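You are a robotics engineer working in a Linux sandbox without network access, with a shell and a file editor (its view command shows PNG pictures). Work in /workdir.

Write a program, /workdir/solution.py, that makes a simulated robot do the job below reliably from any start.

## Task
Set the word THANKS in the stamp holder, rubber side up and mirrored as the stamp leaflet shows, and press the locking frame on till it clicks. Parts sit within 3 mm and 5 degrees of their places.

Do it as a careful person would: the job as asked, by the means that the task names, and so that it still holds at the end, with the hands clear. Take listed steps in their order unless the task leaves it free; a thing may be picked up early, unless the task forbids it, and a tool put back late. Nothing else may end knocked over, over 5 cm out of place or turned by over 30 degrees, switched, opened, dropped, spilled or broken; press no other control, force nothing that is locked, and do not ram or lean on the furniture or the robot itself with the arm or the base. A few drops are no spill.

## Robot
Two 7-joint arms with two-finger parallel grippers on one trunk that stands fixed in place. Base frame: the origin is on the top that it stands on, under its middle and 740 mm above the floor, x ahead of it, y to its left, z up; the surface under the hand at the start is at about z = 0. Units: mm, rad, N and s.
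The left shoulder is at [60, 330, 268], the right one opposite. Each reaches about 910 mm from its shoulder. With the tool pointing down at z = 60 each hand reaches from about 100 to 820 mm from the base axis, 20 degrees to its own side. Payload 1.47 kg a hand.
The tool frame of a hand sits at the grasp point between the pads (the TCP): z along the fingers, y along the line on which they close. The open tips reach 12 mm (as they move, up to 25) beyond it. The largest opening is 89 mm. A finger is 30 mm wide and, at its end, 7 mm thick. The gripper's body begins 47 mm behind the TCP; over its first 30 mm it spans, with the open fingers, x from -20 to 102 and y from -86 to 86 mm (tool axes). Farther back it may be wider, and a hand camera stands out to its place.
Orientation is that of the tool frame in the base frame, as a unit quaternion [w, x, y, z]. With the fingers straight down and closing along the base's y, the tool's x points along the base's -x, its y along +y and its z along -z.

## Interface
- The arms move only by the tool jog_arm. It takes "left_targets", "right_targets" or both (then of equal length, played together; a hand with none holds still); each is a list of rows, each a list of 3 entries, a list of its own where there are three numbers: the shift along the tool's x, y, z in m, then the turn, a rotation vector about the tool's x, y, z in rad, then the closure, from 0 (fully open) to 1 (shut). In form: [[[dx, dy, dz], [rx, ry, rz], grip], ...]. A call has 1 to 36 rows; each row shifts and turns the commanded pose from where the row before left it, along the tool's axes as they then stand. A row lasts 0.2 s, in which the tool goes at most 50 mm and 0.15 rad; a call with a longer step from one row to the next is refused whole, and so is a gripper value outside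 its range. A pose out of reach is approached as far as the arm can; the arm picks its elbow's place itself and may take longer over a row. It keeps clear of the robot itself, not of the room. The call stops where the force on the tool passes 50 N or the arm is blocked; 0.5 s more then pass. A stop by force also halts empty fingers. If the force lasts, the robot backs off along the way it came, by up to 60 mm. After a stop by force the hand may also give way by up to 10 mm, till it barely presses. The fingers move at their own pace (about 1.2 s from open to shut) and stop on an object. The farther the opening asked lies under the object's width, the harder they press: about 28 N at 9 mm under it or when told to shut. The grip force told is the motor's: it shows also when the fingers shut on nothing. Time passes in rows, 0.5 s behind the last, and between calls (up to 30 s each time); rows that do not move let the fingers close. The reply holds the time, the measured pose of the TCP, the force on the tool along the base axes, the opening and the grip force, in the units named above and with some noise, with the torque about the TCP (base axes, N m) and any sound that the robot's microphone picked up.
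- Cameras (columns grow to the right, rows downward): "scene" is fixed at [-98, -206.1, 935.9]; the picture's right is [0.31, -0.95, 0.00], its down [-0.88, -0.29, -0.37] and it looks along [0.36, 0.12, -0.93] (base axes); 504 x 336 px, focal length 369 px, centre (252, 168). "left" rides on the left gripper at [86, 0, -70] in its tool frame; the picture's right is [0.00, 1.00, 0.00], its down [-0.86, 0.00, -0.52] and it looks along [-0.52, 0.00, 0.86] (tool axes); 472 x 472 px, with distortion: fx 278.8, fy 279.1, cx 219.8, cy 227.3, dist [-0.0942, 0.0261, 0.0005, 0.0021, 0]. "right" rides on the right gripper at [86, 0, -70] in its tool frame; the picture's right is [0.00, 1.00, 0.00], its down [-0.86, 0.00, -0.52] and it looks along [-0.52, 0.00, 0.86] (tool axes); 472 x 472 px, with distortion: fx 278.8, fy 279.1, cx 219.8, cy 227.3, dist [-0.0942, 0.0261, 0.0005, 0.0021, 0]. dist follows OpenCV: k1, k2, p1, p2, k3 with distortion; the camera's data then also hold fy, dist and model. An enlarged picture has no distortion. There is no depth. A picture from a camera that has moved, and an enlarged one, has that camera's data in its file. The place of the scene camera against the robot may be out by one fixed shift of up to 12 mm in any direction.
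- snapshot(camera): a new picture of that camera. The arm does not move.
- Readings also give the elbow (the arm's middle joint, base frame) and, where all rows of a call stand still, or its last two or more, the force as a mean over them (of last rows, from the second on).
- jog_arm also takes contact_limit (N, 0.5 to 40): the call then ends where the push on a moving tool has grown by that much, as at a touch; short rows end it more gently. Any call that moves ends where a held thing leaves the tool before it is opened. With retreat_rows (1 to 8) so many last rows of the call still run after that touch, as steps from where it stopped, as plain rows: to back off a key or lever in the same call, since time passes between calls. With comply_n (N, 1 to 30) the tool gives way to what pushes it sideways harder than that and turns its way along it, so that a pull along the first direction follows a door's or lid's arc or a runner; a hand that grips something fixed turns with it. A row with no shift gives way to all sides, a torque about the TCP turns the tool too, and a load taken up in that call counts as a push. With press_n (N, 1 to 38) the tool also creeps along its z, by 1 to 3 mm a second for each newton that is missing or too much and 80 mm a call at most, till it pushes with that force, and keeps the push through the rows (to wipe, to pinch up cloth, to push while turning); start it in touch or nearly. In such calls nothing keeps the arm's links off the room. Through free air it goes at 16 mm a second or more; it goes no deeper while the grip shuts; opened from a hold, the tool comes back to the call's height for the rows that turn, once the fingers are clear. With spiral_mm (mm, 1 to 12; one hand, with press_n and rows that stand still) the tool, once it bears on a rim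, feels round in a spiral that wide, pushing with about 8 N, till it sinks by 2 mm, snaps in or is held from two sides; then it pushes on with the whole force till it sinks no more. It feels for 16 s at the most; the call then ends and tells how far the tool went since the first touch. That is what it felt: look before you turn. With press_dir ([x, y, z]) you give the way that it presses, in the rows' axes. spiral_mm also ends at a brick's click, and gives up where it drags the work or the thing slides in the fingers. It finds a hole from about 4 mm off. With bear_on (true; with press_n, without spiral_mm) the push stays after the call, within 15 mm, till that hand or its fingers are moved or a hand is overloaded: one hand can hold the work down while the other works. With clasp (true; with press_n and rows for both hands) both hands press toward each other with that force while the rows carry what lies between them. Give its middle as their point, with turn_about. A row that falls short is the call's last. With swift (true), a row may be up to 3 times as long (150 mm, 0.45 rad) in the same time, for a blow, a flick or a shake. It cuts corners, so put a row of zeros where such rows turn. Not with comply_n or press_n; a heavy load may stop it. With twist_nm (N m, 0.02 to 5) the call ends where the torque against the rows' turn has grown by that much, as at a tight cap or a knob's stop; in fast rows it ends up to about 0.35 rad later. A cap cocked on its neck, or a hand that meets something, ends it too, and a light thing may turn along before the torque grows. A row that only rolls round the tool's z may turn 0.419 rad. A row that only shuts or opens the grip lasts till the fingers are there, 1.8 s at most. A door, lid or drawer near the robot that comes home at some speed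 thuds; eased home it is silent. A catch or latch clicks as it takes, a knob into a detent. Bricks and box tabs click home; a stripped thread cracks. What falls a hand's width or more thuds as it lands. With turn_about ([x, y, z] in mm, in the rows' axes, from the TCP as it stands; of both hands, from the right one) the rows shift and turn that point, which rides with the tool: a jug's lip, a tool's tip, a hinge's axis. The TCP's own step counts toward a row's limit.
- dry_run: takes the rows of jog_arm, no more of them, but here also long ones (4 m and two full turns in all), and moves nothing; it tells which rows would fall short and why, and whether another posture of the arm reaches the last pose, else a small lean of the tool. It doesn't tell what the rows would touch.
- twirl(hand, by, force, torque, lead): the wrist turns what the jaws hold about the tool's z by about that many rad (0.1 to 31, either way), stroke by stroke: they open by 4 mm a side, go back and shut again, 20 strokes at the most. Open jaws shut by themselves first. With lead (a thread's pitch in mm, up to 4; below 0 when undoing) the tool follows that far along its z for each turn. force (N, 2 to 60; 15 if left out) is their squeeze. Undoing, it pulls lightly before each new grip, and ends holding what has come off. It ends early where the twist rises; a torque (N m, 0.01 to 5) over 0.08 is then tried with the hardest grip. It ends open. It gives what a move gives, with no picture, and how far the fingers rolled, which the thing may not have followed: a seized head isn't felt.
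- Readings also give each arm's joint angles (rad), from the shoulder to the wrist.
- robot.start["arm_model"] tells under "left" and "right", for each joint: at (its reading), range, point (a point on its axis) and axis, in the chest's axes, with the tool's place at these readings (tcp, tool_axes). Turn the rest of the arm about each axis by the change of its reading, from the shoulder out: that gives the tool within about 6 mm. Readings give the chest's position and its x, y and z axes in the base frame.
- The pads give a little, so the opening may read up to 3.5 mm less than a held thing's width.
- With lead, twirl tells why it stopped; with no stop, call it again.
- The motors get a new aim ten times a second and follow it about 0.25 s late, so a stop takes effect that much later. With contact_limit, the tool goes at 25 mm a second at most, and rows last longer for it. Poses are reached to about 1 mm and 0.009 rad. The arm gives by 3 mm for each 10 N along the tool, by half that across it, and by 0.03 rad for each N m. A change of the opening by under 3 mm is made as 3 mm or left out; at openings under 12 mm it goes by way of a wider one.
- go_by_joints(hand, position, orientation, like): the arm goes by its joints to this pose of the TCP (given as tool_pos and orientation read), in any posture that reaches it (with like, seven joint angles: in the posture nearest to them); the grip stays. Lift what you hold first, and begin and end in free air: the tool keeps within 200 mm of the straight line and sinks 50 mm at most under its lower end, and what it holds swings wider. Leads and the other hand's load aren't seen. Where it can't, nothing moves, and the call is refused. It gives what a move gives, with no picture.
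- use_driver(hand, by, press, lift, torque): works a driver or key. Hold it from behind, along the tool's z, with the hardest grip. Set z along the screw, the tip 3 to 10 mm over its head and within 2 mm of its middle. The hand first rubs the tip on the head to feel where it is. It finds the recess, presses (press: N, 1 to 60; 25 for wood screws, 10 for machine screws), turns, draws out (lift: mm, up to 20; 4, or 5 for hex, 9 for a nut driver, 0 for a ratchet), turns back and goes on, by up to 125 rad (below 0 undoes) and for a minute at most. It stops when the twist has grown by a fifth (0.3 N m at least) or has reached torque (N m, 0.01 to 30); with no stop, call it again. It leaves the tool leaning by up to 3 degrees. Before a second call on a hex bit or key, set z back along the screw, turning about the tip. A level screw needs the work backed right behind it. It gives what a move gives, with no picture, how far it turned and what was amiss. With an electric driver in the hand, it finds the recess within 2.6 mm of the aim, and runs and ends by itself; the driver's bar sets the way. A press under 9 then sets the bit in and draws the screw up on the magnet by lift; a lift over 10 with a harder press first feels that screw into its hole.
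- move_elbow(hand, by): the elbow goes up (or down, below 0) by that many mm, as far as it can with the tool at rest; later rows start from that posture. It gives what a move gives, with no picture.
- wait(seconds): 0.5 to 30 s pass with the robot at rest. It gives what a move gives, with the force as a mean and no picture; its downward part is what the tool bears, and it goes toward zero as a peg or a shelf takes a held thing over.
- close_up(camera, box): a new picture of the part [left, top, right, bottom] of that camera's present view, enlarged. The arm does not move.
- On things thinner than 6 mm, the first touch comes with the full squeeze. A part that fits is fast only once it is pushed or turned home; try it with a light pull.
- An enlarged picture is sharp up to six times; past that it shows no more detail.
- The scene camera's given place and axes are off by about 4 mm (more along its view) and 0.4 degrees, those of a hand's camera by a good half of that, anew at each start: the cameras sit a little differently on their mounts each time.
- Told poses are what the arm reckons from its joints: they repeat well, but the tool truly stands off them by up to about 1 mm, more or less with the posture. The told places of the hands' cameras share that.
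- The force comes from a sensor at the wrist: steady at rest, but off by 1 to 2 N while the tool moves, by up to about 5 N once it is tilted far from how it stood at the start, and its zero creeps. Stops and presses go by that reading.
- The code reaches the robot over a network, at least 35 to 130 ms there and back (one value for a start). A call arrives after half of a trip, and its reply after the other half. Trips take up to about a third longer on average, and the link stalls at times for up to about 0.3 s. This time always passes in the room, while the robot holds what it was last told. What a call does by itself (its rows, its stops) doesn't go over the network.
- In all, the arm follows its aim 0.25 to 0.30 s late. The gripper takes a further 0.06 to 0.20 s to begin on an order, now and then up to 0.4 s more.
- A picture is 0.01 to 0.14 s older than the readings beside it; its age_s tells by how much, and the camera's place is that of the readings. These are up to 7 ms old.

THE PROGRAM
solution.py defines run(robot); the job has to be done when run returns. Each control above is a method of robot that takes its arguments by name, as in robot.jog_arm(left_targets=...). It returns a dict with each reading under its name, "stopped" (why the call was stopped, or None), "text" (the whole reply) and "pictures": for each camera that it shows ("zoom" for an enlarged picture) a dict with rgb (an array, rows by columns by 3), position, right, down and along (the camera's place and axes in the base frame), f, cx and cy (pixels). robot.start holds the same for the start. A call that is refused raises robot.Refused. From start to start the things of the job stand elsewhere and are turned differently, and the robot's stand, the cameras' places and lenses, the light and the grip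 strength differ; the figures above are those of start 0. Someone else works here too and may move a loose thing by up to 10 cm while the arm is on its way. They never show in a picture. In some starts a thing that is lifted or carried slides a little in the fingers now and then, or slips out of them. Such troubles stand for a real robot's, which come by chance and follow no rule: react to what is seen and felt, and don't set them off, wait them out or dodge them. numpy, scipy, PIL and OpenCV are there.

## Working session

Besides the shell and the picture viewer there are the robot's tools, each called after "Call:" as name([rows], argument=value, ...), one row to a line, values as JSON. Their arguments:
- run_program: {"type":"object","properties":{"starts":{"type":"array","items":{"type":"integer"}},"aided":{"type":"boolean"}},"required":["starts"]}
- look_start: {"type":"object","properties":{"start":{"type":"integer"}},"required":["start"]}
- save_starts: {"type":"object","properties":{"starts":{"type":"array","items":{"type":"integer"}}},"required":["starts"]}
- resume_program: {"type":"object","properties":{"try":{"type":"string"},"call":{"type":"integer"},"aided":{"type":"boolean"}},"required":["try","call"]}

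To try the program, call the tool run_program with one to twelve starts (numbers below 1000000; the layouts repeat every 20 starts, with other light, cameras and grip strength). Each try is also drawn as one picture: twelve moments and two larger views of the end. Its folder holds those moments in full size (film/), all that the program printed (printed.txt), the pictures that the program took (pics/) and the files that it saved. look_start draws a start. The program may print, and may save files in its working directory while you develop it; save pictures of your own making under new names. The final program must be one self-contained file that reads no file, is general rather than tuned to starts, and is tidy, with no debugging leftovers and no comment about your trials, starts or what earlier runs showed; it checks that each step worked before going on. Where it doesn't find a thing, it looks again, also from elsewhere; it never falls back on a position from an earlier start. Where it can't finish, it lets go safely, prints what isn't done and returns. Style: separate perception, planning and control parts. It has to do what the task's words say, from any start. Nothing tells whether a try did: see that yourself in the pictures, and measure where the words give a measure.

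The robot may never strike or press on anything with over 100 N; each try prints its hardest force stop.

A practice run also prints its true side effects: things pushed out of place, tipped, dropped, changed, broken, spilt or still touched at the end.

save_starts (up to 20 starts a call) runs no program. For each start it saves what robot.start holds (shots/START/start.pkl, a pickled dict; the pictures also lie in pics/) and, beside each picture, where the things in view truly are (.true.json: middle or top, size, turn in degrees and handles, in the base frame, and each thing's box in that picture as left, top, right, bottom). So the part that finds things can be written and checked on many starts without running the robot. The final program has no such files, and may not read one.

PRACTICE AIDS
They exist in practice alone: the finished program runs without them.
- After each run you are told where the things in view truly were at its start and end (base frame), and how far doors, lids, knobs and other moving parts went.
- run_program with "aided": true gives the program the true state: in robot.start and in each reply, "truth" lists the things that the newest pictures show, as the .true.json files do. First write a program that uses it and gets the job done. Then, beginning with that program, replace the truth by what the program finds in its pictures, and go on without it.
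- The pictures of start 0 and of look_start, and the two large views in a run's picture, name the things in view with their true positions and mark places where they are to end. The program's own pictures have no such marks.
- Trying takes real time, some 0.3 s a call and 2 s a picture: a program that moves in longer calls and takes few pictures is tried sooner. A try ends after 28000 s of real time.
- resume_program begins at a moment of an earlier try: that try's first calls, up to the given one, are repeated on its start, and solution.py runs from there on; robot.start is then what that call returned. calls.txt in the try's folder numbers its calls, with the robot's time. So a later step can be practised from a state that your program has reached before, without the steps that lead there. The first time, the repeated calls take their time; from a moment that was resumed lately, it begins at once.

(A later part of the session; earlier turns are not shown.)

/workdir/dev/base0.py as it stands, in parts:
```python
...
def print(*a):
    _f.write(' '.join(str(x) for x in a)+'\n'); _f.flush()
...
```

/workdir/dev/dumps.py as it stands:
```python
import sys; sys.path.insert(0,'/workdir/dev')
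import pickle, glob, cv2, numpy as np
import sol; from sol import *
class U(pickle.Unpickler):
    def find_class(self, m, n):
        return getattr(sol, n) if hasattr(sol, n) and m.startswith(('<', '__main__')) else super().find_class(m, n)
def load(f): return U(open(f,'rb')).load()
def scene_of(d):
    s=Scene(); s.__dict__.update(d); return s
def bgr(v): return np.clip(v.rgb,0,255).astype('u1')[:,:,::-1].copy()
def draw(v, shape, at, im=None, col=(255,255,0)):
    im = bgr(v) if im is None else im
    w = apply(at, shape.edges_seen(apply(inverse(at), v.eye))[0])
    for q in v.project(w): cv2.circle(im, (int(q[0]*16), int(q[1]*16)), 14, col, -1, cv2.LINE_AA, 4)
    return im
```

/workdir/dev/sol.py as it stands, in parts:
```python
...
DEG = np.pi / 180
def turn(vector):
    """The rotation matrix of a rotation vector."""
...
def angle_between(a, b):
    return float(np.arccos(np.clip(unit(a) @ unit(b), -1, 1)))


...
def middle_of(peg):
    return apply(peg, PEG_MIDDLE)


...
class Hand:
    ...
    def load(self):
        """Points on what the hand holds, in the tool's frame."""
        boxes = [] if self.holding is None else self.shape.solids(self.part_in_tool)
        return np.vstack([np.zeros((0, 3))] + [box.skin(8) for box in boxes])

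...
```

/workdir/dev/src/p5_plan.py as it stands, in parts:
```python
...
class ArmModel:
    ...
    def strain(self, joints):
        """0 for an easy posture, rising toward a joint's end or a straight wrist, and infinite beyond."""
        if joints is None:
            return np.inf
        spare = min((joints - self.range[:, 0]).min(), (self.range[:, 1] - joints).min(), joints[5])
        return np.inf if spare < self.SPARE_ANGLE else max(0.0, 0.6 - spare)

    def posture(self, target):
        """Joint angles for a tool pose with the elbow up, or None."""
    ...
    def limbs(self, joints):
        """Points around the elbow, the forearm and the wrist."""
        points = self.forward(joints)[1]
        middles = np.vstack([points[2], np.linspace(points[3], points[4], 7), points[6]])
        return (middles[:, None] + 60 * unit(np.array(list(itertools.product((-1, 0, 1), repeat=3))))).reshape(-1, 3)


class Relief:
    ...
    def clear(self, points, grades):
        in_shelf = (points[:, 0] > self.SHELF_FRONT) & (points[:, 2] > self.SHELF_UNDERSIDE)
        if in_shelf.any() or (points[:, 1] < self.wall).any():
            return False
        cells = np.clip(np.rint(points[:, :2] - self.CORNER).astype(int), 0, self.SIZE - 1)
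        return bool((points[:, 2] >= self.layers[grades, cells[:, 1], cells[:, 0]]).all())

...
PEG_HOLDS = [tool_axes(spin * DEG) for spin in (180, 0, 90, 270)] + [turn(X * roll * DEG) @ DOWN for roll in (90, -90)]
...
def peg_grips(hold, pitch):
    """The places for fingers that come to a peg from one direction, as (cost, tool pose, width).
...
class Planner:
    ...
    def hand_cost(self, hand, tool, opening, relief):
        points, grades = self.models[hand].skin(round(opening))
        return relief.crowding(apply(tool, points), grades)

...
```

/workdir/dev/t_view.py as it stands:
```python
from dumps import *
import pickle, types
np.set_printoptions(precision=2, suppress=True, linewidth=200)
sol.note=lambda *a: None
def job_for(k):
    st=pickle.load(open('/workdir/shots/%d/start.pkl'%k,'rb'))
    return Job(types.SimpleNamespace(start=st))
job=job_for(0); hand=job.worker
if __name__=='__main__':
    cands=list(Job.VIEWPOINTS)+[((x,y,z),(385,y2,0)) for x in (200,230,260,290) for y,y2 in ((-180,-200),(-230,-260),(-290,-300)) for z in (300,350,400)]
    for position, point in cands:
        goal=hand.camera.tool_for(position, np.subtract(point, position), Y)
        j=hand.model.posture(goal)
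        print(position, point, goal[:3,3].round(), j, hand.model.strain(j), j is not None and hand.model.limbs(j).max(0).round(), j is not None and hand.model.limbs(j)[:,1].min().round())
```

Call:
run_program(starts=[103,100,107,11,14,18], aided=true)

```text
start 103: the program ran to its end; ended at 537 s after 498 calls; force stops 0; side effects: none; picture: runs/053_start103/film.png
truly, at the start (base frame, mm): pink letter peg middle [177.0, 207.0, 10.0], turned -80.0 degrees; yellow letter peg middle [414.0, -144.0, 28.0], turned 13.0 degrees; green letter peg middle [304.0, -137.0, 28.0], turned -114.0 degrees; blue letter peg middle [349.0, 121.0, 28.0], turned 144.0 degrees; orange letter peg middle [252.0, -87.0, 28.0], turned -74.0 degrees; purple letter peg middle [223.0, -40.0, 28.0], turned 132.0 degrees; locking frame middle [395.0, 0.0, 18.0], turned -88.0 degrees; stamp leaflet middle [567.0, 0.0, 133.0], turned -90.0 degrees; stamp holder middle [309.0, 0.0, 21.0], turned -90.0 degrees; stamp project board middle [327.0, 0.0, 14.0], turned -90.0 degrees
truly, at the end (base frame, mm): pink letter peg middle [310.0, -56.0, 38.0], turned -90.0 degrees; yellow letter peg middle [310.0, -33.0, 38.0], turned -90.0 degrees; green letter peg middle [310.0, -10.0, 38.0], turned -90.0 degrees; blue letter peg middle [310.0, 13.0, 38.0], turned -90.0 degrees; orange letter peg middle [310.0, 37.0, 38.0], turned -90.0 degrees; purple letter peg middle [310.0, 60.0, 38.0], turned 90.0 degrees; locking frame middle [310.0, 2.0, 30.0], turned -90.0 degrees; red twine spool middle [677.0, -530.0, 40.0], turned 90.0 degrees
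The word is set and the frame has clicked on.

start 100: the program ran to its end; ended at 701 s after 645 calls; force stops 0; side effects: none; picture: runs/053_start100/film.png
truly, at the start (base frame, mm): pink letter peg middle [160.0, -160.0, 28.0], turned -108.0 degrees; yellow letter peg middle [291.0, -236.0, 18.0], turned 148.0 degrees; green letter peg middle [196.0, -110.0, 28.0], turned 7.0 degrees; blue letter peg middle [115.0, 30.0, 28.0], turned -9.0 degrees; orange letter peg middle [152.0, 72.0, 28.0], turned -5.0 degrees; purple letter peg middle [145.0, 128.0, 28.0], turned -120.0 degrees; locking frame middle [295.0, 0.0, 18.0], turned -88.0 degrees; stamp leaflet middle [479.0, 55.0, 133.0], turned -88.0 degrees; red twine spool middle [577.0, -530.0, 40.0], turned 90.0 degrees; stamp holder middle [209.0, 0.0, 21.0], turned -90.0 degrees; stamp project board middle [227.0, 0.0, 14.0], turned -90.0 degrees
truly, at the end (base frame, mm): pink letter peg middle [210.0, -57.0, 38.0], turned -90.0 degrees; yellow letter peg middle [210.0, -34.0, 38.0], turned 90.0 degrees; green letter peg middle [210.0, -10.0, 38.0], turned -90.0 degrees; blue letter peg middle [210.0, 13.0, 38.0], turned 90.0 degrees; orange letter peg middle [210.0, 36.0, 38.0], turned -90.0 degrees; purple letter peg middle [210.0, 59.0, 38.0], turned -90.0 degrees; locking frame middle [210.0, 1.0, 30.0], turned -90.0 degrees; red twine spool middle [577.0, -530.0, 40.0], turned 90.0 degrees
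Looking again: the T is no longer where it was
The word is set and the frame has clicked on.

start 107: the program ran to its end; ended at 954 s after 755 calls; force stops 0; side effects: none; picture: runs/053_start107/film.png
truly, at the start (base frame, mm): pink letter peg middle [270.0, 173.0, 28.0], turned -62.0 degrees; yellow letter peg middle [333.0, -173.0, 28.0], turned 109.0 degrees; green letter peg middle [70.0, 63.0, 11.0], turned -105.0 degrees; blue letter peg middle [129.0, 152.0, 28.0], turned 23.0 degrees; orange letter peg middle [65.0, -51.0, 11.0], turned 132.0 degrees; purple letter peg middle [142.0, -110.0, 28.0], turned -14.0 degrees; locking frame middle [305.0, -29.0, 18.0], turned -108.0 degrees; stamp leaflet middle [489.0, -46.0, 133.0], turned -87.0 degrees; purple scrapbook album middle [517.0, 575.0, 48.0], turned -95.0 degrees; grey scrapbook album middle [517.0, 575.0, 16.0], turned -87.0 degrees; stamp project board middle [227.0, 0.0, 14.0], turned -90.0 degrees; stamp holder middle [209.0, 0.0, 21.0], turned -90.0 degrees
truly, at the end (base frame, mm): pink letter peg middle [209.0, -57.0, 38.0], turned -90.0 degrees; yellow letter peg middle [209.0, -34.0, 38.0], turned 90.0 degrees; green letter peg middle [209.0, -11.0, 38.0], turned -90.0 degrees; blue letter peg middle [209.0, 13.0, 38.0], turned 90.0 degrees; orange letter peg middle [13.0, -101.0, 11.0], turned 132.0 degrees; purple letter peg middle [287.0, 119.0, 28.0], turned -40.0 degrees; locking frame middle [305.0, -29.0, 18.0], turned -108.0 degrees; red twine spool middle [577.0, -530.0, 40.0], turned 90.0 degrees
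Looking again: the fingers shut to 0.0 mm
Looking again: no grasp was found for the K
Looking again: the K is no longer where it was
Looking again: no grasp was found for the K
Looking again: no grasp was found for the K
Looking again: no grasp was found for the K
Looking again: no grasp was found for the K
Looking again: no grasp was found for the K
Looking again: no grasp was found for the K
Not done: these letters are not set: K, S.
Not done: the frame has not clicked on.

start 11: the program ran to its end; ended at 979 s after 924 calls; force stops 0; side effects: none; picture: runs/053_start11/film.png
truly, at the start (base frame, mm): pink letter peg middle [206.0, 192.0, 28.0], turned 14.0 degrees; yellow letter peg middle [288.0, -112.0, 28.0], turned -58.0 degrees; green letter peg middle [73.0, 144.0, 11.0], turned -37.0 degrees; blue letter peg middle [263.0, 174.0, 28.0], turned 105.0 degrees; orange letter peg middle [60.0, 102.0, 11.0], turned 117.0 degrees; locking frame middle [295.0, 50.0, 18.0], turned -88.0 degrees; stamp leaflet middle [475.0, 34.0, 133.0], turned -87.0 degrees; stamp holder middle [209.0, 50.0, 21.0], turned -90.0 degrees; stamp project board middle [227.0, 50.0, 14.0], turned -90.0 degrees; purple scrapbook album middle [517.0, 625.0, 48.0], turned -95.0 degrees; grey scrapbook album middle [517.0, 625.0, 16.0], turned -87.0 degrees
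truly, at the end (base frame, mm): pink letter peg middle [209.0, -6.0, 38.0], turned -91.0 degrees; yellow letter peg middle [209.0, 16.0, 38.0], turned -90.0 degrees; green letter peg middle [209.0, 40.0, 38.0], turned -90.0 degrees; blue letter peg middle [209.0, 63.0, 38.0], turned 90.0 degrees; orange letter peg middle [209.0, 86.0, 38.0], turned -90.0 degrees; purple letter peg middle [210.0, 109.0, 38.0], turned -90.0 degrees; locking frame middle [209.0, 51.0, 30.0], turned -91.0 degrees; red twine spool middle [577.0, -480.0, 40.0], turned 90.0 degrees
Looking again: the fingers shut to 0.0 mm
Looking again: the fingers shut to 0.0 mm
The word is set and the frame has clicked on.

start 14: the program ran to its end; ended at 711 s after 653 calls; force stops 0; side effects: none; picture: runs/053_start14/film.png
truly, at the start (base frame, mm): pink letter peg middle [88.0, 233.0, 10.0], turned -166.0 degrees; yellow letter peg middle [308.0, -75.0, 28.0], turned -50.0 degrees; green letter peg middle [153.0, -124.0, 28.0], turned 33.0 degrees; blue letter peg middle [196.0, 202.0, 28.0], turned -100.0 degrees; orange letter peg middle [153.0, -27.0, 28.0], turned -117.0 degrees; purple letter peg middle [78.0, -50.0, 11.0], turned -67.0 degrees; locking frame middle [295.0, 50.0, 18.0], turned -88.0 degrees; stamp leaflet middle [474.0, 60.0, 133.0], turned -88.0 degrees; stamp holder middle [209.0, 50.0, 21.0], turned -90.0 degrees; stamp project board middle [227.0, 50.0, 14.0], turned -90.0 degrees
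truly, at the end (base frame, mm): pink letter peg middle [209.0, -6.0, 38.0], turned -90.0 degrees; yellow letter peg middle [209.0, 17.0, 38.0], turned -90.0 degrees; green letter peg middle [209.0, 40.0, 38.0], turned -90.0 degrees; blue letter peg middle [209.0, 64.0, 38.0], turned -91.0 degrees; orange letter peg middle [209.0, 87.0, 38.0], turned -90.0 degrees; purple letter peg middle [210.0, 110.0, 38.0], turned -90.0 degrees; locking frame middle [209.0, 52.0, 30.0], turned -90.0 degrees; red twine spool middle [577.0, -480.0, 40.0], turned 90.0 degrees
The word is set and the frame has clicked on.

start 18: the program ran to its end; ended at 646 s after 643 calls; force stops 0; side effects: none; picture: runs/053_start18/film.png
truly, at the start (base frame, mm): pink letter peg middle [219.0, -33.0, 28.0], turned 49.0 degrees; yellow letter peg middle [385.0, -164.0, 28.0], turned 90.0 degrees; green letter peg middle [169.0, 106.0, 10.0], turned 67.0 degrees; blue letter peg middle [246.0, 187.0, 28.0], turned -69.0 degrees; orange letter peg middle [268.0, -128.0, 28.0], turned 46.0 degrees; purple letter peg middle [335.0, -117.0, 28.0], turned -160.0 degrees; locking frame middle [401.0, 12.0, 18.0], turned -71.0 degrees; stamp holder middle [309.0, 0.0, 21.0], turned -90.0 degrees; stamp project board middle [327.0, 0.0, 14.0], turned -90.0 degrees; stamp leaflet middle [588.0, 42.0, 133.0], turned -84.0 degrees
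truly, at the end (base frame, mm): pink letter peg middle [310.0, -57.0, 38.0], turned -90.0 degrees; yellow letter peg middle [310.0, -34.0, 38.0], turned 90.0 degrees; green letter peg middle [310.0, -11.0, 38.0], turned -90.0 degrees; blue letter peg middle [310.0, 13.0, 38.0], turned 90.0 degrees; orange letter peg middle [309.0, 36.0, 38.0], turned -90.0 degrees; purple letter peg middle [309.0, 59.0, 38.0], turned -90.0 degrees; locking frame middle [309.0, 1.0, 30.0], turned -90.0 degrees; red twine spool middle [677.0, -530.0, 40.0], turned 90.0 degrees
Looking again: the right arm was stopped on its way: stopped in row 1 (right hand): the held thing left the tool; the commanded pose is now the measured one
Looking again: the fingers shut to 0.0 mm
Looking again: the right arm was stopped on its way: stopped in row 2 (right hand): the held thing left the tool; the commanded pose is now the measured one
The word is set and the frame has clicked on.
```

```bash
cd /workdir/runs/053_start107; grep -n -v '^  jog\|snap\|^  swing' log.txt | cut -c1-200 | awk '/hover K/{f=1} f' | head -70; ls | grep -c nograsp; ls | grep nograsp
```

```text
312:hover K lay right tip [-0.   -0.37  1.58] tool z [-0.34 -0.3  -0.89] [ 78.15 -38.01  13.49] [0.17 0.  ] 0.88
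318:MISHAP Mishap('the fingers shut to 0.0 mm')
324:bar 22.00 0.79 [208.89   2.73  32.  ]
326:holder False [208.77   1.06  11.19] [ -0.04  -0.08 -89.99] 0.97 323
327:bar 16.00 0.79 [303.7  -27.78  26.  ]
329:frame [304.45 -28.41  23.27] [-0.01  0.01  1.  ] 0.81 526 -0.00
330:  peg K [(np.float64(0.74), 0.77, 163), (np.float64(0.74), 0.74, 162), (np.float64(0.73), 0.68, 115)]
331:  peg S [(np.float64(1.65), 0.85, 0)]
332:survey {'K': array([  27., -100.,   19.]), 'S': array([ 142., -109.,   28.])} [208.77   1.06  11.19] 0
336:  peg K [(np.float64(1.76), 0.83, 97)]
337:hover K lay right tip [-0.   -7.99  9.  ] tool z [-0.73 -0.66  0.21] [ 25.56 -88.38  13.5 ] [25.71  1.32] 0.83
341:  peg S [(np.float64(1.86), 0.95, 0), (np.float64(1.86), 0.94, 0), (np.float64(1.86), 0.94, 0)]
342:hover S stand right tip [-0.    2.44 15.49] tool z [-0.08 -0.33 -0.94] [ 142.11 -109.41   10.  ] [0.49 0.  ] 0.95
349:held [ 0.06  0.01 -0.02] [ 0.07  0.05 -0.01] 0.80 172
352:set down stand [286. 120.  10.]
354:held [-0.08 -0.07  0.03] [ 0.04 -0.08  0.02] 0.84 175
360:MISHAP Mishap('no grasp was found for the K')
365:bar 22.00 0.79 [208.96   1.99  32.  ]
367:holder False [209.     1.32  11.23] [ -0.04  -0.1  -89.97] 0.97 316
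368:bar 16.00 0.79 [303.7  -27.78  26.  ]
370:frame [304.76 -28.05  23.28] [-0.01  0.01  1.  ] 0.83 526 -0.10
371:  peg K [(np.float64(0.72), 0.7, 115), (np.float64(0.69), 0.72, 162), (np.float64(0.68), 0.65, 123)]
372:  peg S [(np.float64(1.66), 0.8, 0)]
373:survey {'K': array([  20., -101.,   15.]), 'S': array([287., 120.,  28.])} [209.     1.32  11.23] 0
375:  out of reach right [  23.5  -102.77   37.43] [-0.69  0.16 -0.7 ]
376:  out of reach right [  31.84 -104.33   37.39] [-0.69  0.16 -0.7 ]
377:  out of reach right [  37.41 -105.26   34.54] [-0.69  0.16 -0.7 ]
381:  peg K []
382:MISHAP Mishap('the K is no longer where it was')
386:bar 22.00 0.78 [208.89   2.73  32.  ]
388:holder False [208.98   1.3   11.24] [ -0.02   0.   -89.96] 0.97 323
389:bar 16.00 0.79 [303.7  -27.78  26.  ]
391:frame [304.65 -28.08  23.39] [-0.02  0.01  1.  ] 0.73 546 0.00
393:frame [304.6  -28.07  23.54] [-0.  0.  1.] 0.73 546 0.20
394:  peg K []
395:  peg K []
396:  peg K [(np.float64(0.61), 0.62, 89), (np.float64(0.58), 0.79, 133), (np.float64(0.51), 0.76, 89)]
397:  peg K []
398:  peg S [(np.float64(1.68), 0.82, 0)]
399:survey {'K': array([  20., -101.,   15.]), 'S': array([287., 120.,  28.])} [208.98   1.3   11.24] 2
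401:bar 16.00 0.81 [303.7  -27.78  26.  ]
403:frame [304.73 -28.05  22.65] [-0.01  0.01  1.  ] 0.94 535 -0.70
404:  peg K []
405:  peg K [(np.float64(0.84), 0.86, 179), (np.float64(0.84), 0.86, 179), (np.float64(0.55), 0.47, 179)]
406:survey {'K': array([208.,  59.,  28.]), 'S': array([287., 120.,  28.])} [208.98   1.3   11.24] 0
409:  peg K [(np.float64(0.95), 1.0, 176), (np.float64(0.95), 1.0, 177), (np.float64(0.94), 1.0, 176)]
410:hover K lay right tip [-0.   -2.18 -1.91] tool z [-0.75  0.03 -0.66] [209.44  59.67  38.47] [7.22 0.05] 1.00
412:MISHAP Mishap('no grasp was found for the K')
416:bar 22.00 0.79 [208.96   1.99  32.  ]
418:holder False [209.07   1.31  11.19] [ -0.03   0.01 -89.95] 0.95 324
419:bar 16.00 0.79 [303.7  -27.78  26.  ]
421:frame [304.61 -28.18  23.51] [-0.01  0.01  1.  ] 0.70 535 -0.00
423:frame [304.62 -28.16  23.56] [-0.    0.01  1.  ] 0.70 535 0.20
424:  peg K []
425:  peg K [(np.float64(0.67), 0.97, 179), (np.float64(0.67), 0.97, 179), (np.float64(0.67), 0.97, 179)]
426:  peg S [(np.float64(1.64), 0.8, 0)]
427:survey {'K': array([209.,  34.,  28.]), 'S': array([287., 120.,  28.])} [209.07   1.31  11.19] 1
429:bar 16.00 0.82 [303.7  -27.78  26.  ]
431:frame [304.84 -27.85  22.8 ] [-0.01  0.    1.  ] 0.90 526 -0.50
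432:survey {'K': array([209.,  34.,  28.]), 'S': array([287., 120.,  28.])} [209.07   1.31  11.19] 0
433:MISHAP Mishap('no grasp was found for the K')
436:bar 22.00 0.78 [208.89   2.73  32.  ]
438:holder False [208.95   1.26  10.65] [ -0.03   0.22 -89.93] 1.00 244
439:bar 16.00 0.78 [303.7  -27.78  26.  ]
441:frame [304.78 -28.21  22.81] [-0.01  0.    1.  ] 0.90 546 -0.40
442:  peg K []
443:  peg K [(np.float64(0.7), 0.89, 97), (np.float64(0.44), 0.42, 97), (np.float64(0.36), 0.52, 97)]
444:  peg S [(np.float64(1.67), 0.81, 0)]
445:survey {'K': array([211.,  44.,  21.]), 'S': array([287., 119.,  28.])} [208.95   1.26  10.65] 0
446:MISHAP Mishap('no grasp was found for the K')
8
nograsp038.pkl
nograsp042.pkl
nograsp054.pkl
nograsp058.pkl
nograsp062.pkl
nograsp066.pkl
nograsp070.pkl
nograsp074.pkl
```

View /workdir/runs/053_start107/film.png

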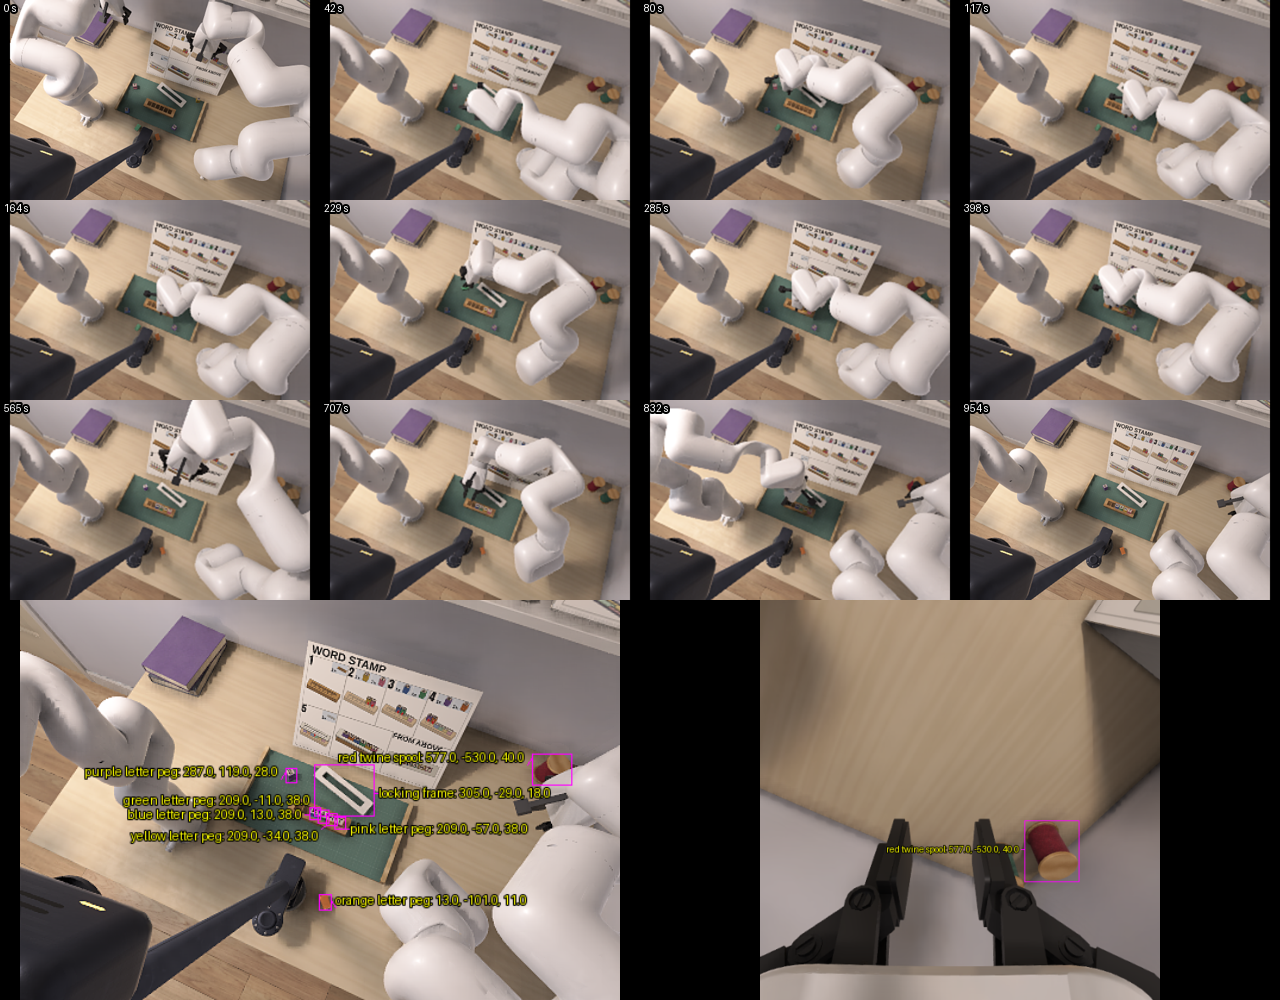

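```bash
cd /workdir/dev; grep -n "SURE_PEG" src/*.py; awk '/^def paint_spots/,/^def find_held/' src/p3_find.py; sed -n 296,316p src/p5_plan.py; cat src/p4_scene.py
```

```text
src/p3_find.py:156:SURE_PEG = 0.68  # the support from which a peg's fit leaves no doubt
src/p3_find.py:318:    return fit if rating > 0.95 or fit and fit.support > SURE_PEG else None
src/p7_job.py:159:            missing -= {letter for letter, support in sightings.items() if support > SURE_PEG}
src/p7_job.py:268:                        if fit.support > SURE_PEG:
def paint_spots(view, letter, level, allowed, count=8):
    """Places on a level where a view shows a peg's paint, as (amount, point), the likeliest first."""
    size = 9 * view.scale(view.on_level(view.size / 2, level))
    amount = cv2.GaussianBlur(paint_map(view, letter).astype(np.float32), (0, 0), size)
    peaks = np.argwhere((amount >= cv2.dilate(amount, np.ones((int(2 * size) | 1,) * 2))) & (amount > 0.015))
    points = view.on_level(peaks[:, ::-1], level)
    keep = view.shows(points, 0) & allowed(points)
    return sorted(zip(amount[tuple(peaks.T)][keep], points[keep]), key=lambda spot: -spot[0])[:count]


def resting(axes, point, level):
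    """A peg turned in a given way that rests on a level, with its middle over a point."""
    at = pose(axes, np.r_[point[:2], 0] - axes @ PEG_MIDDLE)
    return shifted(at, Z * (level - lowest_of(at)))


def lowest_of(peg):
    return apply(peg, PEG_CORNERS)[:, 2].min()


def middle_of(peg):
    return apply(peg, PEG_MIDDLE)


def stands(peg):
    return peg[2, 2] > np.cos(12 * DEG)


UPRIGHT, ON_SIDE, ON_HEAD = np.eye(3), turn(Y * np.pi / 2), turn(X * np.pi)
ON_SHOULDER = turn(X * (np.pi / 2 + np.arctan((PEG_FOOT[1] - PEG_BODY[1]) / (PEG_BODY_TOP - PEG_SHOULDER))))
RESTS = (UPRIGHT, ON_SIDE, ON_SHOULDER, ON_HEAD)
SURE_PEG = 0.68  # the support from which a peg's fit leaves no doubt
LEANING = [turn(Y * tilt * DEG) @ turn(Z * roll * DEG) for tilt in range(15, 166, 15) for roll in (0, 45, 90, 135)]


def grey(rgb):
    return np.float32(rgb).min(-1)


def shows_letter(view, peg):
    return unit(apply(inverse(peg), view.eye) - Z * PEG_HEIGHT)[2] > 0.35


def turned_round(view, letter, peg):
    """Whether a view shows a peg's letter half a turn from where its pose has it."""
    if letter in SAME_UPSIDE_DOWN or not shows_letter(view, peg):
        return False
    as_posed, turned = (fit_pose([view], LETTERS[letter], at, NEARLY_FIXED, (0.6, 0.4)).support
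                        for at in (peg, peg @ HALF_TURN))
    return turned > as_posed + 0.08


def standing_guesses(view, letter, near, levels):
    """Poses of a standing peg whose letter matches the view."""
    yaws = np.arange(0, 180 if letter in SAME_UPSIDE_DOWN else 360, 8) * DEG
    guesses = []
    for level in levels:
        centre = view.on_level(view.project(near + Z * 10), level + PEG_PAD_TOP + 0.7)
        score, at = PATTERNS[letter].search(view, centre, 26, yaws, look=grey)[0]
        if score > 0.45:
            guesses.append(shifted(at, -Z * (PEG_PAD_TOP + 0.7)))
    return guesses


def edge_guesses(view, near, rests, levels):
    """Poses of a peg that rests near a point, by how well its edges match those of the view, the best first."""
    scale = view.scale(near)
    blurred = cv2.GaussianBlur(view.rgb, (0, 0), 0.5 * scale)
    slope_x, slope_y = (cv2.Sobel(blurred, cv2.CV_32F, *order, scale=scale / 8) for order in ((1, 0), (0, 1)))
    spots = view.project(near) + 1.5 * scale * np.array(list(itertools.product(range(-11, 12), repeat=2)))
    guesses = []
    for level, rest, yaw in itertools.product(levels, rests, np.arange(0, 360, 9) * DEG):
        at = resting(turn(Z * yaw) @ rest, near, level)
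        points, directions, _ = (part[::3] for part in PEG.edges_seen(apply(inverse(at), view.eye)))
        pixels = view.project(apply(at, points))
        along = np.float32(unit(view.project(apply(at, points + directions)) - pixels))
        placed = spots[:, None] + pixels - view.project(middle_of(at))
        across = sample(slope_x, placed) * along[:, 1:] - sample(slope_y, placed) * along[:, :1]
        scores = np.minimum(np.linalg.norm(across, axis=-1), 18).mean(1)
        middle = view.on_level(spots[scores.argmax()], middle_of(at)[2])
        guesses.append((scores.max(), resting(at[:3, :3], middle, level)))
    return [at for _, at in sorted(guesses, key=lambda guess: -guess[0])]


class Blob:
    """The pixels of a peg near a point: those more like its paint than like anything around it."""

    def __init__(self, view, letter, near):
        self.view, self.near, self.shrink = view, near, max(1, int(view.scale(near) / 1.5))
        size = view.size // self.shrink

        def small(image):
            return cv2.resize(image, tuple(size), interpolation=cv2.INTER_AREA)

        paint, colour = small(paint_map(view, letter)), tones(small(view.smooth))[..., 1:]
        pixels = np.stack(np.meshgrid(*(np.arange(n) for n in size)), -1) * self.shrink
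        offset = (pixels - view.project(near)) / view.scale(near)
        away, sector = np.linalg.norm(offset, axis=-1), np.round(np.arctan2(offset[..., 1], offset[..., 0]) * 1.5)
        seed, rim = (paint > 0.5) & (away < 28), (paint < 0.1) & (away > 28) & (away < 42)
        similar = [other for other in WORD if 0 < abs(PAINTS[other][0] - PAINTS[letter][0]) < 30]
        self.lead = paint - sum(small(paint_map(view, other)) for other in similar)
        self.mask = np.zeros_like(seed)
        if seed.sum() >= 20 and rim.any():
            around = [np.median(colour[rim & (sector == k)], axis=0) for k in np.unique(sector[rim])]
            unlike_around = np.linalg.norm(colour[..., None, :] - around, axis=-1).min(-1)
            alike = np.linalg.norm(colour - np.median(colour[seed], axis=0), axis=-1) < 1.3 * unlike_around
            alike |= small(paint_map(view, letter, slack=2.2)) > 0.8
            labels = cv2.connectedComponents(cv2.morphologyEx(np.uint8(alike), cv2.MORPH_OPEN, np.ones((3, 3))))[1]
            votes = np.bincount(labels[seed], minlength=2)[1:]
            self.mask = (labels == 1 + votes.argmax()) & votes.any()

    def outline(self, at, with_pad):
        """A peg in a pose as the view would show it, with or without its pad, whose grey may pass for paint."""
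        image = np.zeros(self.mask.shape, np.uint8)
        foot, body, pad, _ = PEG.boxes
        shows_pad = apply(inverse(at), self.view.eye)[2] > PEG_PAD_TOP
        for box, value in [(foot, 1), (body, 1)] + [(pad, int(with_pad))] * int(shows_pad):
            corners = (self.view.project(apply(at, box.corners())) + 0.5) / self.shrink - 0.5
            cv2.fillConvexPoly(image, cv2.convexHull(np.round(16 * corners).astype(np.int32)), value, shift=4)
        return image > 0

    def overlap(self, at, pads=(False, True)):
        outlines = [self.outline(at, with_pad) for with_pad in pads]
        return max((outline & self.mask).sum() / max((outline | self.mask).sum(), 1) for outline in outlines)

    def bears_paint(self, at):
        """Whether the view shows the peg's own paint where it is in this pose, rather than none or a similar one."""
        inside = self.outline(at, False)
        return self.lead[inside].sum() > 0.08 * inside.sum()

    def centre_of(self, mask):
        moments = cv2.moments(np.uint8(mask))
        return (np.array([moments['m10'], moments['m01']]) / max(moments['m00'], 1) + 0.5) * self.shrink - 0.5

    def guesses(self, rests, levels):
        """The poses that best match the blob, two for each way to rest and each level, the best first."""
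        guesses, centre = [], self.centre_of(self.mask)
        for level, rest in itertools.product(levels if self.mask.any() else (), rests):
            middle = self.view.on_level(centre, middle_of(resting(rest, self.near, level))[2])
            options = []
            for yaw, with_pad in itertools.product(np.arange(0, 360, 10) * DEG, (False, True)):
                at = resting(turn(Z * yaw) @ rest, middle, level)
                if shows_letter(self.view, at) or not with_pad:
                    at = shifted(at, middle - self.view.on_level(self.centre_of(self.outline(at, with_pad)), middle[2]))
                    options.append((self.overlap(at, [with_pad]), yaw, at))
            options.sort(key=lambda option: -option[0])
            best = options[0]
            guesses += [best, next(option for option in options if abs(wrap(option[1] - best[1])) > 60 * DEG)]
        return [at for score, _, at in sorted(guesses, key=lambda guess: -guess[0]) if score > 0.5]


def find_peg(view, letter, near, scene, last=None):
    """The fit of a letter's peg near a point, whether it stands, lies or leans on something; or None."""
    levels, blockers, blob = scene.levels_near(near), scene.blockers([letter]), Blob(view, letter, near)
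    options = []

    def consider(guesses, freedom, reaches, handicap=0.0):
        for at in guesses:
            shape = LETTERED[letter] if shows_letter(view, at) else PEG
            fit = fit_pose([view], shape, at, freedom, reaches, blockers=blockers)
            if turned_round(view, letter, fit.pose):
                fit = fit_pose([view], shape, fit.pose @ HALF_TURN, freedom, reaches, blockers=blockers)
            aloft = scene.peg_gap(fit.pose)
            if fit.support > (0.4 if aloft > -18 else 0.75) and fit.count > 40 and blob.bears_paint(fit.pose):
                options.append((fit.support + blob.overlap(fit.pose) - 0.02 * min(abs(aloft), 15) - handicap, fit))

    def by_edges(rests, heights):
        guesses = edge_guesses(view, near, rests, heights) if blob.lead.max() > 0.9 and blob.mask.any() else []
        return list(filter(blob.bears_paint, guesses[:50]))[:14]

    def best_rating():
        return max((rating for rating, _ in options), default=0.0)

    def best_support():
        return max((fit.support for _, fit in options), default=0.0)

    standing = standing_guesses(view, letter, near, levels)
    consider(standing, ON_LEVEL, (1.5, 0.8, 0.5))
    if last is not None:
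        nudged = [shifted(last, (x, y, 0)) for x in (-2, 0, 2) for y in (-2, 0, 2)]
        consider(nudged, ON_LEVEL, (2, 1.2, 0.6))
        if scene.is_propped(last):
            consider(nudged, ANY_WAY, (2, 1.2, 0.8, 0.5))
    if best_support() < 0.7:
        consider(blob.guesses(RESTS, levels), ON_LEVEL, (3, 2, 1.2, 0.6))
    if best_support() < 0.7:
        consider(by_edges(RESTS, levels), ON_LEVEL, (2, 1.2, 0.6))
    if best_rating() < 1.45 and best_support() < 0.82 and len(levels) > 1:
        consider(standing + blob.guesses(LEANING, [np.mean(levels)])[:24], ANY_WAY, (3, 2, 1.2, 0.8, 0.5), 0.15)
    if best_support() < 0.7:
        consider(by_edges(LEANING, [np.mean(levels)]), ANY_WAY, (2, 1.2, 0.8, 0.5), 0.15)
    note('  peg', letter, [(round(r, 2), round(f.support, 2), int(np.degrees(np.arccos(min(1, f.pose[2, 2]))))) for r, f in sorted(options, key=lambda o: -o[0])[:3]])  # DEV
    rating, fit = max(options, key=lambda option: option[0], default=(0.0, None))
    return fit if rating > 0.95 or fit and fit.support > SURE_PEG else None


def is_seated(view, letter, scene):
    """Whether a view shows a letter's peg at the bottom of its pocket and the right way round."""
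    at, blockers = scene.holder @ seat(letter), scene.blockers([letter, BOARD])
    fit = fit_pose([view], LETTERED[letter], at, (1, 1, 4, 0.05, 0.05, 0.05), (1.5, 1, 0.6, 0.4), blockers=blockers)
    head = pose(at=Z * PEG_HEIGHT)
    note('seated?', letter, apply(inverse(at @ head) @ fit.pose @ head, (0, 0, 0)), round(fit.support, 2))  # DEV
    in_place = is_near(fit.pose @ head, at @ head, 2.2, 4)
    return fit.support > 0.68 and in_place and not turned_round(view, letter, fit.pose)


def lies_flat(frame):
    return abs(frame[2, 2]) > np.cos(4 * DEG) and apply(frame, FRAME_MIDDLE)[2] < MAT_TOP + FRAME_HEIGHT


def face_up(frame):
    """A pose with the frame's plate in the same place, and with its z upward."""
    return frame if frame[2, 2] > 0 else frame @ FRAME_OVER


def frame_guesses(view, centre):
    """Poses of a tilted or level frame around the best match for it in a view."""
    _, seen = PATTERNS[FRAME].search(view, (*centre[:2], MAT_TOP + 18), 200, np.arange(-180, 0, 3) * DEG, look=grey)[0]
    spots = view.project(apply(seen, [(0, aside, 0) for aside in range(-18, 19, 6)]))
    middles = [middle for height in range(4, 53, 8) for middle in view.on_level(spots, height)]
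    tilts = [turn(Y * pitch * DEG) @ turn(X * roll * DEG) for pitch in range(-10, 11, 5) for roll in range(-90, 90, 10)]
    return [pose(seen[:3, :3] @ tilt, middle) @ pose(at=-FRAME_MIDDLE) for middle in middles for tilt in tilts]


def find_fallen_frame(views, centre, scene):
    """The fit of the frame, which may lie either way up or lean on something, seen from several sides; or None."""
    def lightness(view, guesses, offsets):
        points = np.array([(x, y, FRAME_MIDDLE[2], 1) for x in range(-60, 61, 12) for y in offsets])
        return sample(grey(view.smooth), view.project((guesses @ points.T).transpose(0, 2, 1)[..., :3])).mean(1)

    def rating(fit):
        return fit.support - 0.03 * min(abs(scene.frame_gap(fit.pose)), 10)

    guesses = np.array([guess for view in views for guess in frame_guesses(view, centre)])
    contrast = sum(lightness(view, guesses, (-20, -13, 13, 20)) - lightness(view, guesses, (-30, 0, 30))
                   for view in views)
    blockers = scene.blockers([FRAME, BOARD])
    fits = [fit_pose(views, FRAME, guess, ANY_WAY, (6, 4, 2.5, 1.5, 1), blockers=blockers)
            for guess in guesses[np.argsort(-contrast)[:12]]]
    best = max(fits + [Fit(fit.pose @ FRAME_OVER, fit.support, fit.count) for fit in fits], key=rating)
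    note('fallen', [(round(f.support, 2), f.count) for f in fits[:6]], apply(best.pose, FRAME_MIDDLE), best.pose[:3, 2], round(rating(best), 2), scene.frame_gap(best.pose))  # DEV
    return best if rating(best) > 0.55 and best.count > 300 else None


def find_held(views, shape, tool, part_in_tool, blockers):
            possible = np.isfinite(strain) and relief.clear(model.limbs(joints), -1)
            self.arm_costs[key] = 30 * strain if possible else np.inf
        return self.arm_costs[key]

    def pose_cost(self, hand, tool, opening, relief):
        cost = np.inf if self.is_ruled_out(hand, tool) else self.hand_cost(hand, tool, opening, relief)
        return cost if cost == np.inf else cost + self.arm_cost(hand, tool, relief)

    def best_grasps(self, options, part, relief, own_cost=lambda grasp: 0.0):
        """Of (cost, grasp) pairs, go through those for which the hand has room, the best first."""
        def extra_cost(grasp):
            cost, tool = own_cost(grasp), part @ grasp.tool
            if cost == np.inf or self.hand_cost(grasp.hand, tool, grasp.width, relief) == np.inf:
                return np.inf  # the fingers would shut on a neighbour as well
            return cost + self.pose_cost(grasp.hand, tool, grasp.opening, relief)

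        return (grasp for grasp in cheapest_first(options, extra_cost)
                if not self.is_ruled_out(grasp.hand, part @ grasp.tool))

    def peg_grasps(self, letter, due):
        """Purposes and grasps for a loose peg, from those that finish it to those that only get it further."""


class Scene:
    """What is known of the things on the table. A thing without a pose has to be looked for."""

    def __init__(self):
        self.board = self.leaflet = self.holder = self.frame = None
        self.loose = {}
        self.seated = set()

    def pegs(self):
        seated = {letter: self.holder @ seat(letter) for letter in self.seated if self.holder is not None}
        return {**self.loose, **seated}

    def parts(self, without=()):
        """Shapes and poses of the known things; those left out are named by their letter or their shape."""
        named = [(shape, shape, at) for shape, at in
                 ((BOARD, self.board), (LEAFLET, self.leaflet), (HOLDER, self.holder), (FRAME, self.frame))]
        named += [(letter, PEG, at) for letter, at in self.pegs().items()]
        return [(shape, at) for name, shape, at in named if at is not None and name not in without]

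    def solids(self, without=()):
        return [box for shape, at in self.parts(without) for box in shape.solids(at)]

    def blockers(self, without=()):
        """Boxes that hide edges from a camera, but not those of a thing that stands on them."""
        return [box for shape, at in self.parts([*without, LEAFLET])
                for box in shape.solids(at, 1.0 if shape is PEG else -0.5)]

    def levels_under(self, points):
        """The height of what lies under each point."""
        levels = np.zeros(len(points))
        for box in self.solids(without=[*WORD, LEAFLET]):
            inside = box.distance(np.c_[points[:, :2], np.full(len(points), box.pose[2, 3])]) < 0
            levels[inside] = np.maximum(levels[inside], box.pose[2, 3] + box.half[2])
        for letter in WORD * (self.holder is not None):
            floor = self.holder @ seat(letter)
            half, height = (PEG_BODY, PEG_PAD_TOP) if letter in self.seated else (POCKET_HALF, 0)
            levels[(np.abs(apply(inverse(floor), points)[:, :2]) < half).all(1)] = floor[2, 3] + height
        return levels

    def levels_near(self, point):
        """The heights on which a peg seen at about this point may rest."""
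        around = point + 7 * np.array([(x, y, 0) for x in range(-4, 5) for y in range(-4, 5)])
        return sorted(set(np.round(self.levels_under(around))))

    def peg_gap(self, peg):
        """The gap from a peg in a pose to what lies under it; below 0 where they overlap."""
        points = apply(peg, PEG_SKIN)
        return (points[:, 2] - self.levels_under(points)).min() - SKIN_DEPTH

    def is_propped(self, peg):
        """Whether a peg leans on something, rather than standing or lying flat."""
        lean = min(abs(angle_between(peg[:3, 2], Z) - np.arccos(rest[2, 2])) for rest in RESTS)
        return lean > 0.5 * DEG or abs(self.peg_gap(peg)) > 1

    def frame_gap(self, frame):
        """The least gap from the frame in a pose to the table and what stands on it; below 0 where they overlap."""
        points = apply(frame, FRAME_SKIN)
        gaps = [box.distance(points).min() for box in self.solids([FRAME])]
        return min(points[:, 2].min(), *gaps) - SKIN_DEPTH

    def frame_height(self):
        """How far the frame lies above its seat on the holder; infinite unless it is down around the pegs."""
        if self.frame is None or self.holder is None:
            return np.inf
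        corners = FRAME_CORNERS * np.where(self.frame[:3, 0] @ self.holder[:3, 0] < 0, (-1, -1, 1), 1)
        off = apply(inverse(self.holder @ FRAME_SEAT) @ self.frame, corners) - FRAME_CORNERS
        return off[:, 2].mean() if np.abs(off[:, :2]).max() < 3 and off[:, 2].max() < 12 else np.inf
```

```bash
cd /workdir/dev; cat > t_ng.py <<'E'
from t_view import *
import sys,collections
job=job_for(207)
sc,letter,ro=load('/workdir/runs/053_start107/nograsp038.pkl')
job.scene.__dict__.update(sc)
peg=job.scene.loose[letter]; print(middle_of(peg), peg[:3,:3], {k:len(v) for k,v in ro.items()})
pl=job.planner
relief=pl.relief([letter])
for hand in ('right','left'):
  m=pl.models[hand]
  for hold,pitch in itertools.product(range(6),range(-180,180,10)):
    axes=peg[:3,:3]@PEG_HOLDS[hold]@turn(Y*pitch*DEG)
    lean=angle_between(axes[:,2],-Z)/DEG
    if abs(axes[2,1])>0.55 or lean>76: continue
    n=collections.Counter(); j=None
    for cost,tool,width in peg_grips(hold,pitch):
        t=peg@tool
        hc=pl.hand_cost(hand,t,width+9,relief)
        n['hand ok' if hc<np.inf else 'no']+=1
        if hc<np.inf: j=m.posture(t); tt=t
    if n['hand ok']: print(hand,hold,pitch,axes[:,2],dict(n),j,j is not None and (m.strain(j),relief.clear(m.limbs(j),-1)))
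E
python t_ng.py; python - <<'E'
import pickle
s=pickle.load(open('/workdir/shots/207/start.pkl','rb'))
print(s['arm_model']['right']['range'])
E
```

```text
[  12.49 -100.21   11.02] [[ 0.67 -0.1  -0.73]
 [-0.74 -0.09 -0.66]
 [-0.    0.99 -0.14]] {'right': 1, 'left': 0}
right 2 -90 [ 0.1   0.09 -0.99] {'hand ok': 59, 'no': 77} [ 1.8  -0.41  0.    3.12 -0.33  0.39  1.37] (inf, False)
right 2 -80 [ 0.23  0.21 -0.95] {'hand ok': 76, 'no': 59} [ 1.83 -0.46  0.    3.12 -0.73  0.43  1.76] (inf, False)
right 2 -70 [ 0.35  0.31 -0.88] {'no': 59, 'hand ok': 73} [ 1.92 -0.35  0.    3.09 -1.17  0.49  2.27] (inf, False)
right 2 -60 [ 0.46  0.41 -0.79] {'no': 72, 'hand ok': 58} [ 2.15 -0.28 -0.    3.06 -1.27  0.69  2.56] (inf, False)
right 2 -50 [ 0.55  0.5  -0.67] {'no': 81, 'hand ok': 53} [ 2.38 -0.15 -0.    3.01 -1.26  0.89  2.79] (inf, True)
right 2 -40 [ 0.63  0.57 -0.53] {'no': 86, 'hand ok': 48} [ 2.58  0.04 -0.    2.94 -1.21  1.06  2.96] (inf, True)
right 2 -30 [ 0.69  0.62 -0.37] {'no': 126, 'hand ok': 8} [ 2.72  0.25 -0.    2.84 -1.14  1.21  3.09] (inf, True)
right 3 50 [ 0.55  0.5  -0.67] {'hand ok': 4, 'no': 130} [ 2.43 -0.16 -0.    3.02 -1.21  0.91 -0.37] (inf, True)
right 3 60 [ 0.46  0.41 -0.79] {'hand ok': 58, 'no': 72} [ 2.34 -0.25 -0.    3.05 -1.14  0.74 -0.51] (inf, False)
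right 3 70 [ 0.35  0.31 -0.88] {'hand ok': 73, 'no': 59} [ 2.16 -0.36  0.    3.1  -1.03  0.57 -0.78] (inf, False)
right 3 80 [ 0.23  0.21 -0.95] {'hand ok': 84, 'no': 51} [ 2.   -0.41  0.    3.14 -0.78  0.43 -1.16] (inf, False)
right 3 90 [ 0.1   0.09 -0.99] {'no': 73, 'hand ok': 63} [ 1.9  -0.41  0.    3.15 -0.36  0.37 -1.64] (inf, False)
right 4 -180 [ 0.1   0.09 -0.99] {'hand ok': 27, 'no': 19} [ 1.83 -0.37  0.    3.1  -0.35  0.37 -0.15] (inf, False)
right 4 -170 [-0.02  0.22 -0.98] {'no': 27, 'hand ok': 19} [ 1.76 -0.4   0.    3.22 -0.24  0.1  -0.32] (inf, False)
right 4 -160 [-0.13  0.34 -0.93] {'no': 37, 'hand ok': 11} None False
right 5 -20 [-0.13  0.34 -0.93] {'hand ok': 11, 'no': 37} None False
right 5 -10 [-0.02  0.22 -0.98] {'hand ok': 19, 'no': 27} [ 1.73 -0.54  0.    3.3  -0.13  0.16  2.68] (inf, False)
right 5 0 [ 0.1   0.09 -0.99] {'no': 18, 'hand ok': 26} [ 1.77 -0.42  0.    3.16 -0.36  0.35  2.94] (inf, False)
left 2 -90 [ 0.1   0.09 -0.99] {'hand ok': 59, 'no': 77} [ 1.71  0.28 -0.    2.28 -0.14  0.69  2.56] (np.float64(0.10587213582699684), False)
left 2 -80 [ 0.23  0.21 -0.95] {'hand ok': 76, 'no': 59} [ 1.75  0.33  0.    2.17 -0.24  0.91  2.66] (np.float64(0.20436444384068897), False)
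left 2 -70 [ 0.35  0.31 -0.88] {'no': 59, 'hand ok': 73} [ 1.79  0.45  0.    2.03 -0.31  1.09  2.73] (np.float64(0.2779070076343245), False)
left 2 -60 [ 0.46  0.41 -0.79] {'no': 72, 'hand ok': 58} [ 1.84  0.58 -0.    1.85 -0.35  1.31  2.77] (np.float64(0.31858562055546036), False)
left 2 -50 [ 0.55  0.5  -0.67] {'no': 81, 'hand ok': 53} [ 1.89  0.73 -0.    1.66 -0.38  1.53  2.79] (np.float64(0.33847407243495853), False)
left 2 -40 [ 0.63  0.57 -0.53] {'no': 86, 'hand ok': 48} [ 1.92  0.89 -0.    1.45 -0.41  1.75  2.79] (np.float64(0.3398388677699854), False)
left 2 -30 [ 0.69  0.62 -0.37] {'no': 126, 'hand ok': 8} [ 1.95  1.07 -0.    1.21 -0.46  1.97  2.77] (np.float64(0.31958618054252275), False)
left 3 50 [ 0.55  0.5  -0.67] {'hand ok': 6, 'no': 128} [ 1.9   0.75 -0.    1.6  -0.37  1.56 -0.35] (0.0, False)
left 3 60 [ 0.46  0.41 -0.79] {'hand ok': 58, 'no': 72} [ 1.88  0.67 -0.    1.71 -0.32  1.36 -0.36] (0.0, False)
left 3 70 [ 0.35  0.31 -0.88] {'hand ok': 73, 'no': 59} [ 1.84  0.55 -0.    1.87 -0.28  1.15 -0.39] (0.0, False)
left 3 80 [ 0.23  0.21 -0.95] {'hand ok': 84, 'no': 51} [ 1.8   0.45  0.    2.04 -0.22  0.93 -0.45] (0.0, False)
left 3 90 [ 0.1   0.09 -0.99] {'no': 73, 'hand ok': 63} [ 1.75  0.35 -0.    2.21 -0.13  0.7  -0.55] (0.0, False)
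left 4 -180 [ 0.1   0.09 -0.99] {'hand ok': 27, 'no': 19} [ 1.73  0.28 -0.    2.29 -0.14  0.68 -2.13] (0.0, False)
left 4 -170 [-0.02  0.22 -0.98] {'no': 27, 'hand ok': 19} [ 1.69  0.34 -0.    2.19  0.05  0.83 -2.32] (0.0, False)
left 4 -160 [-0.13  0.34 -0.93] {'no': 37, 'hand ok': 11} [ 1.63  0.43 -0.    2.05  0.18  1.01 -2.45] (0.0, False)
left 5 -20 [-0.13  0.34 -0.93] {'hand ok': 11, 'no': 37} [ 1.6   0.46 -0.    2.    0.17  1.03  0.68] (0.0, False)
left 5 -10 [-0.02  0.22 -0.98] {'hand ok': 19, 'no': 27} [ 1.65  0.39 -0.    2.12  0.04  0.86  0.79] (0.0, False)
left 5 0 [ 0.1   0.09 -0.99] {'no': 18, 'hand ok': 26} [ 1.69  0.33 -0.    2.24 -0.14  0.68  0.98] (0.0, False)
[[-3.05433, 3.05433], [-2.02458, 2.05949], [-3.05433, 3.05433], [-0.05236, 3.15905], [-3.05433, 3.05433], [-1.65806, 3.10669], [-3.05433, 3.05433]]
```

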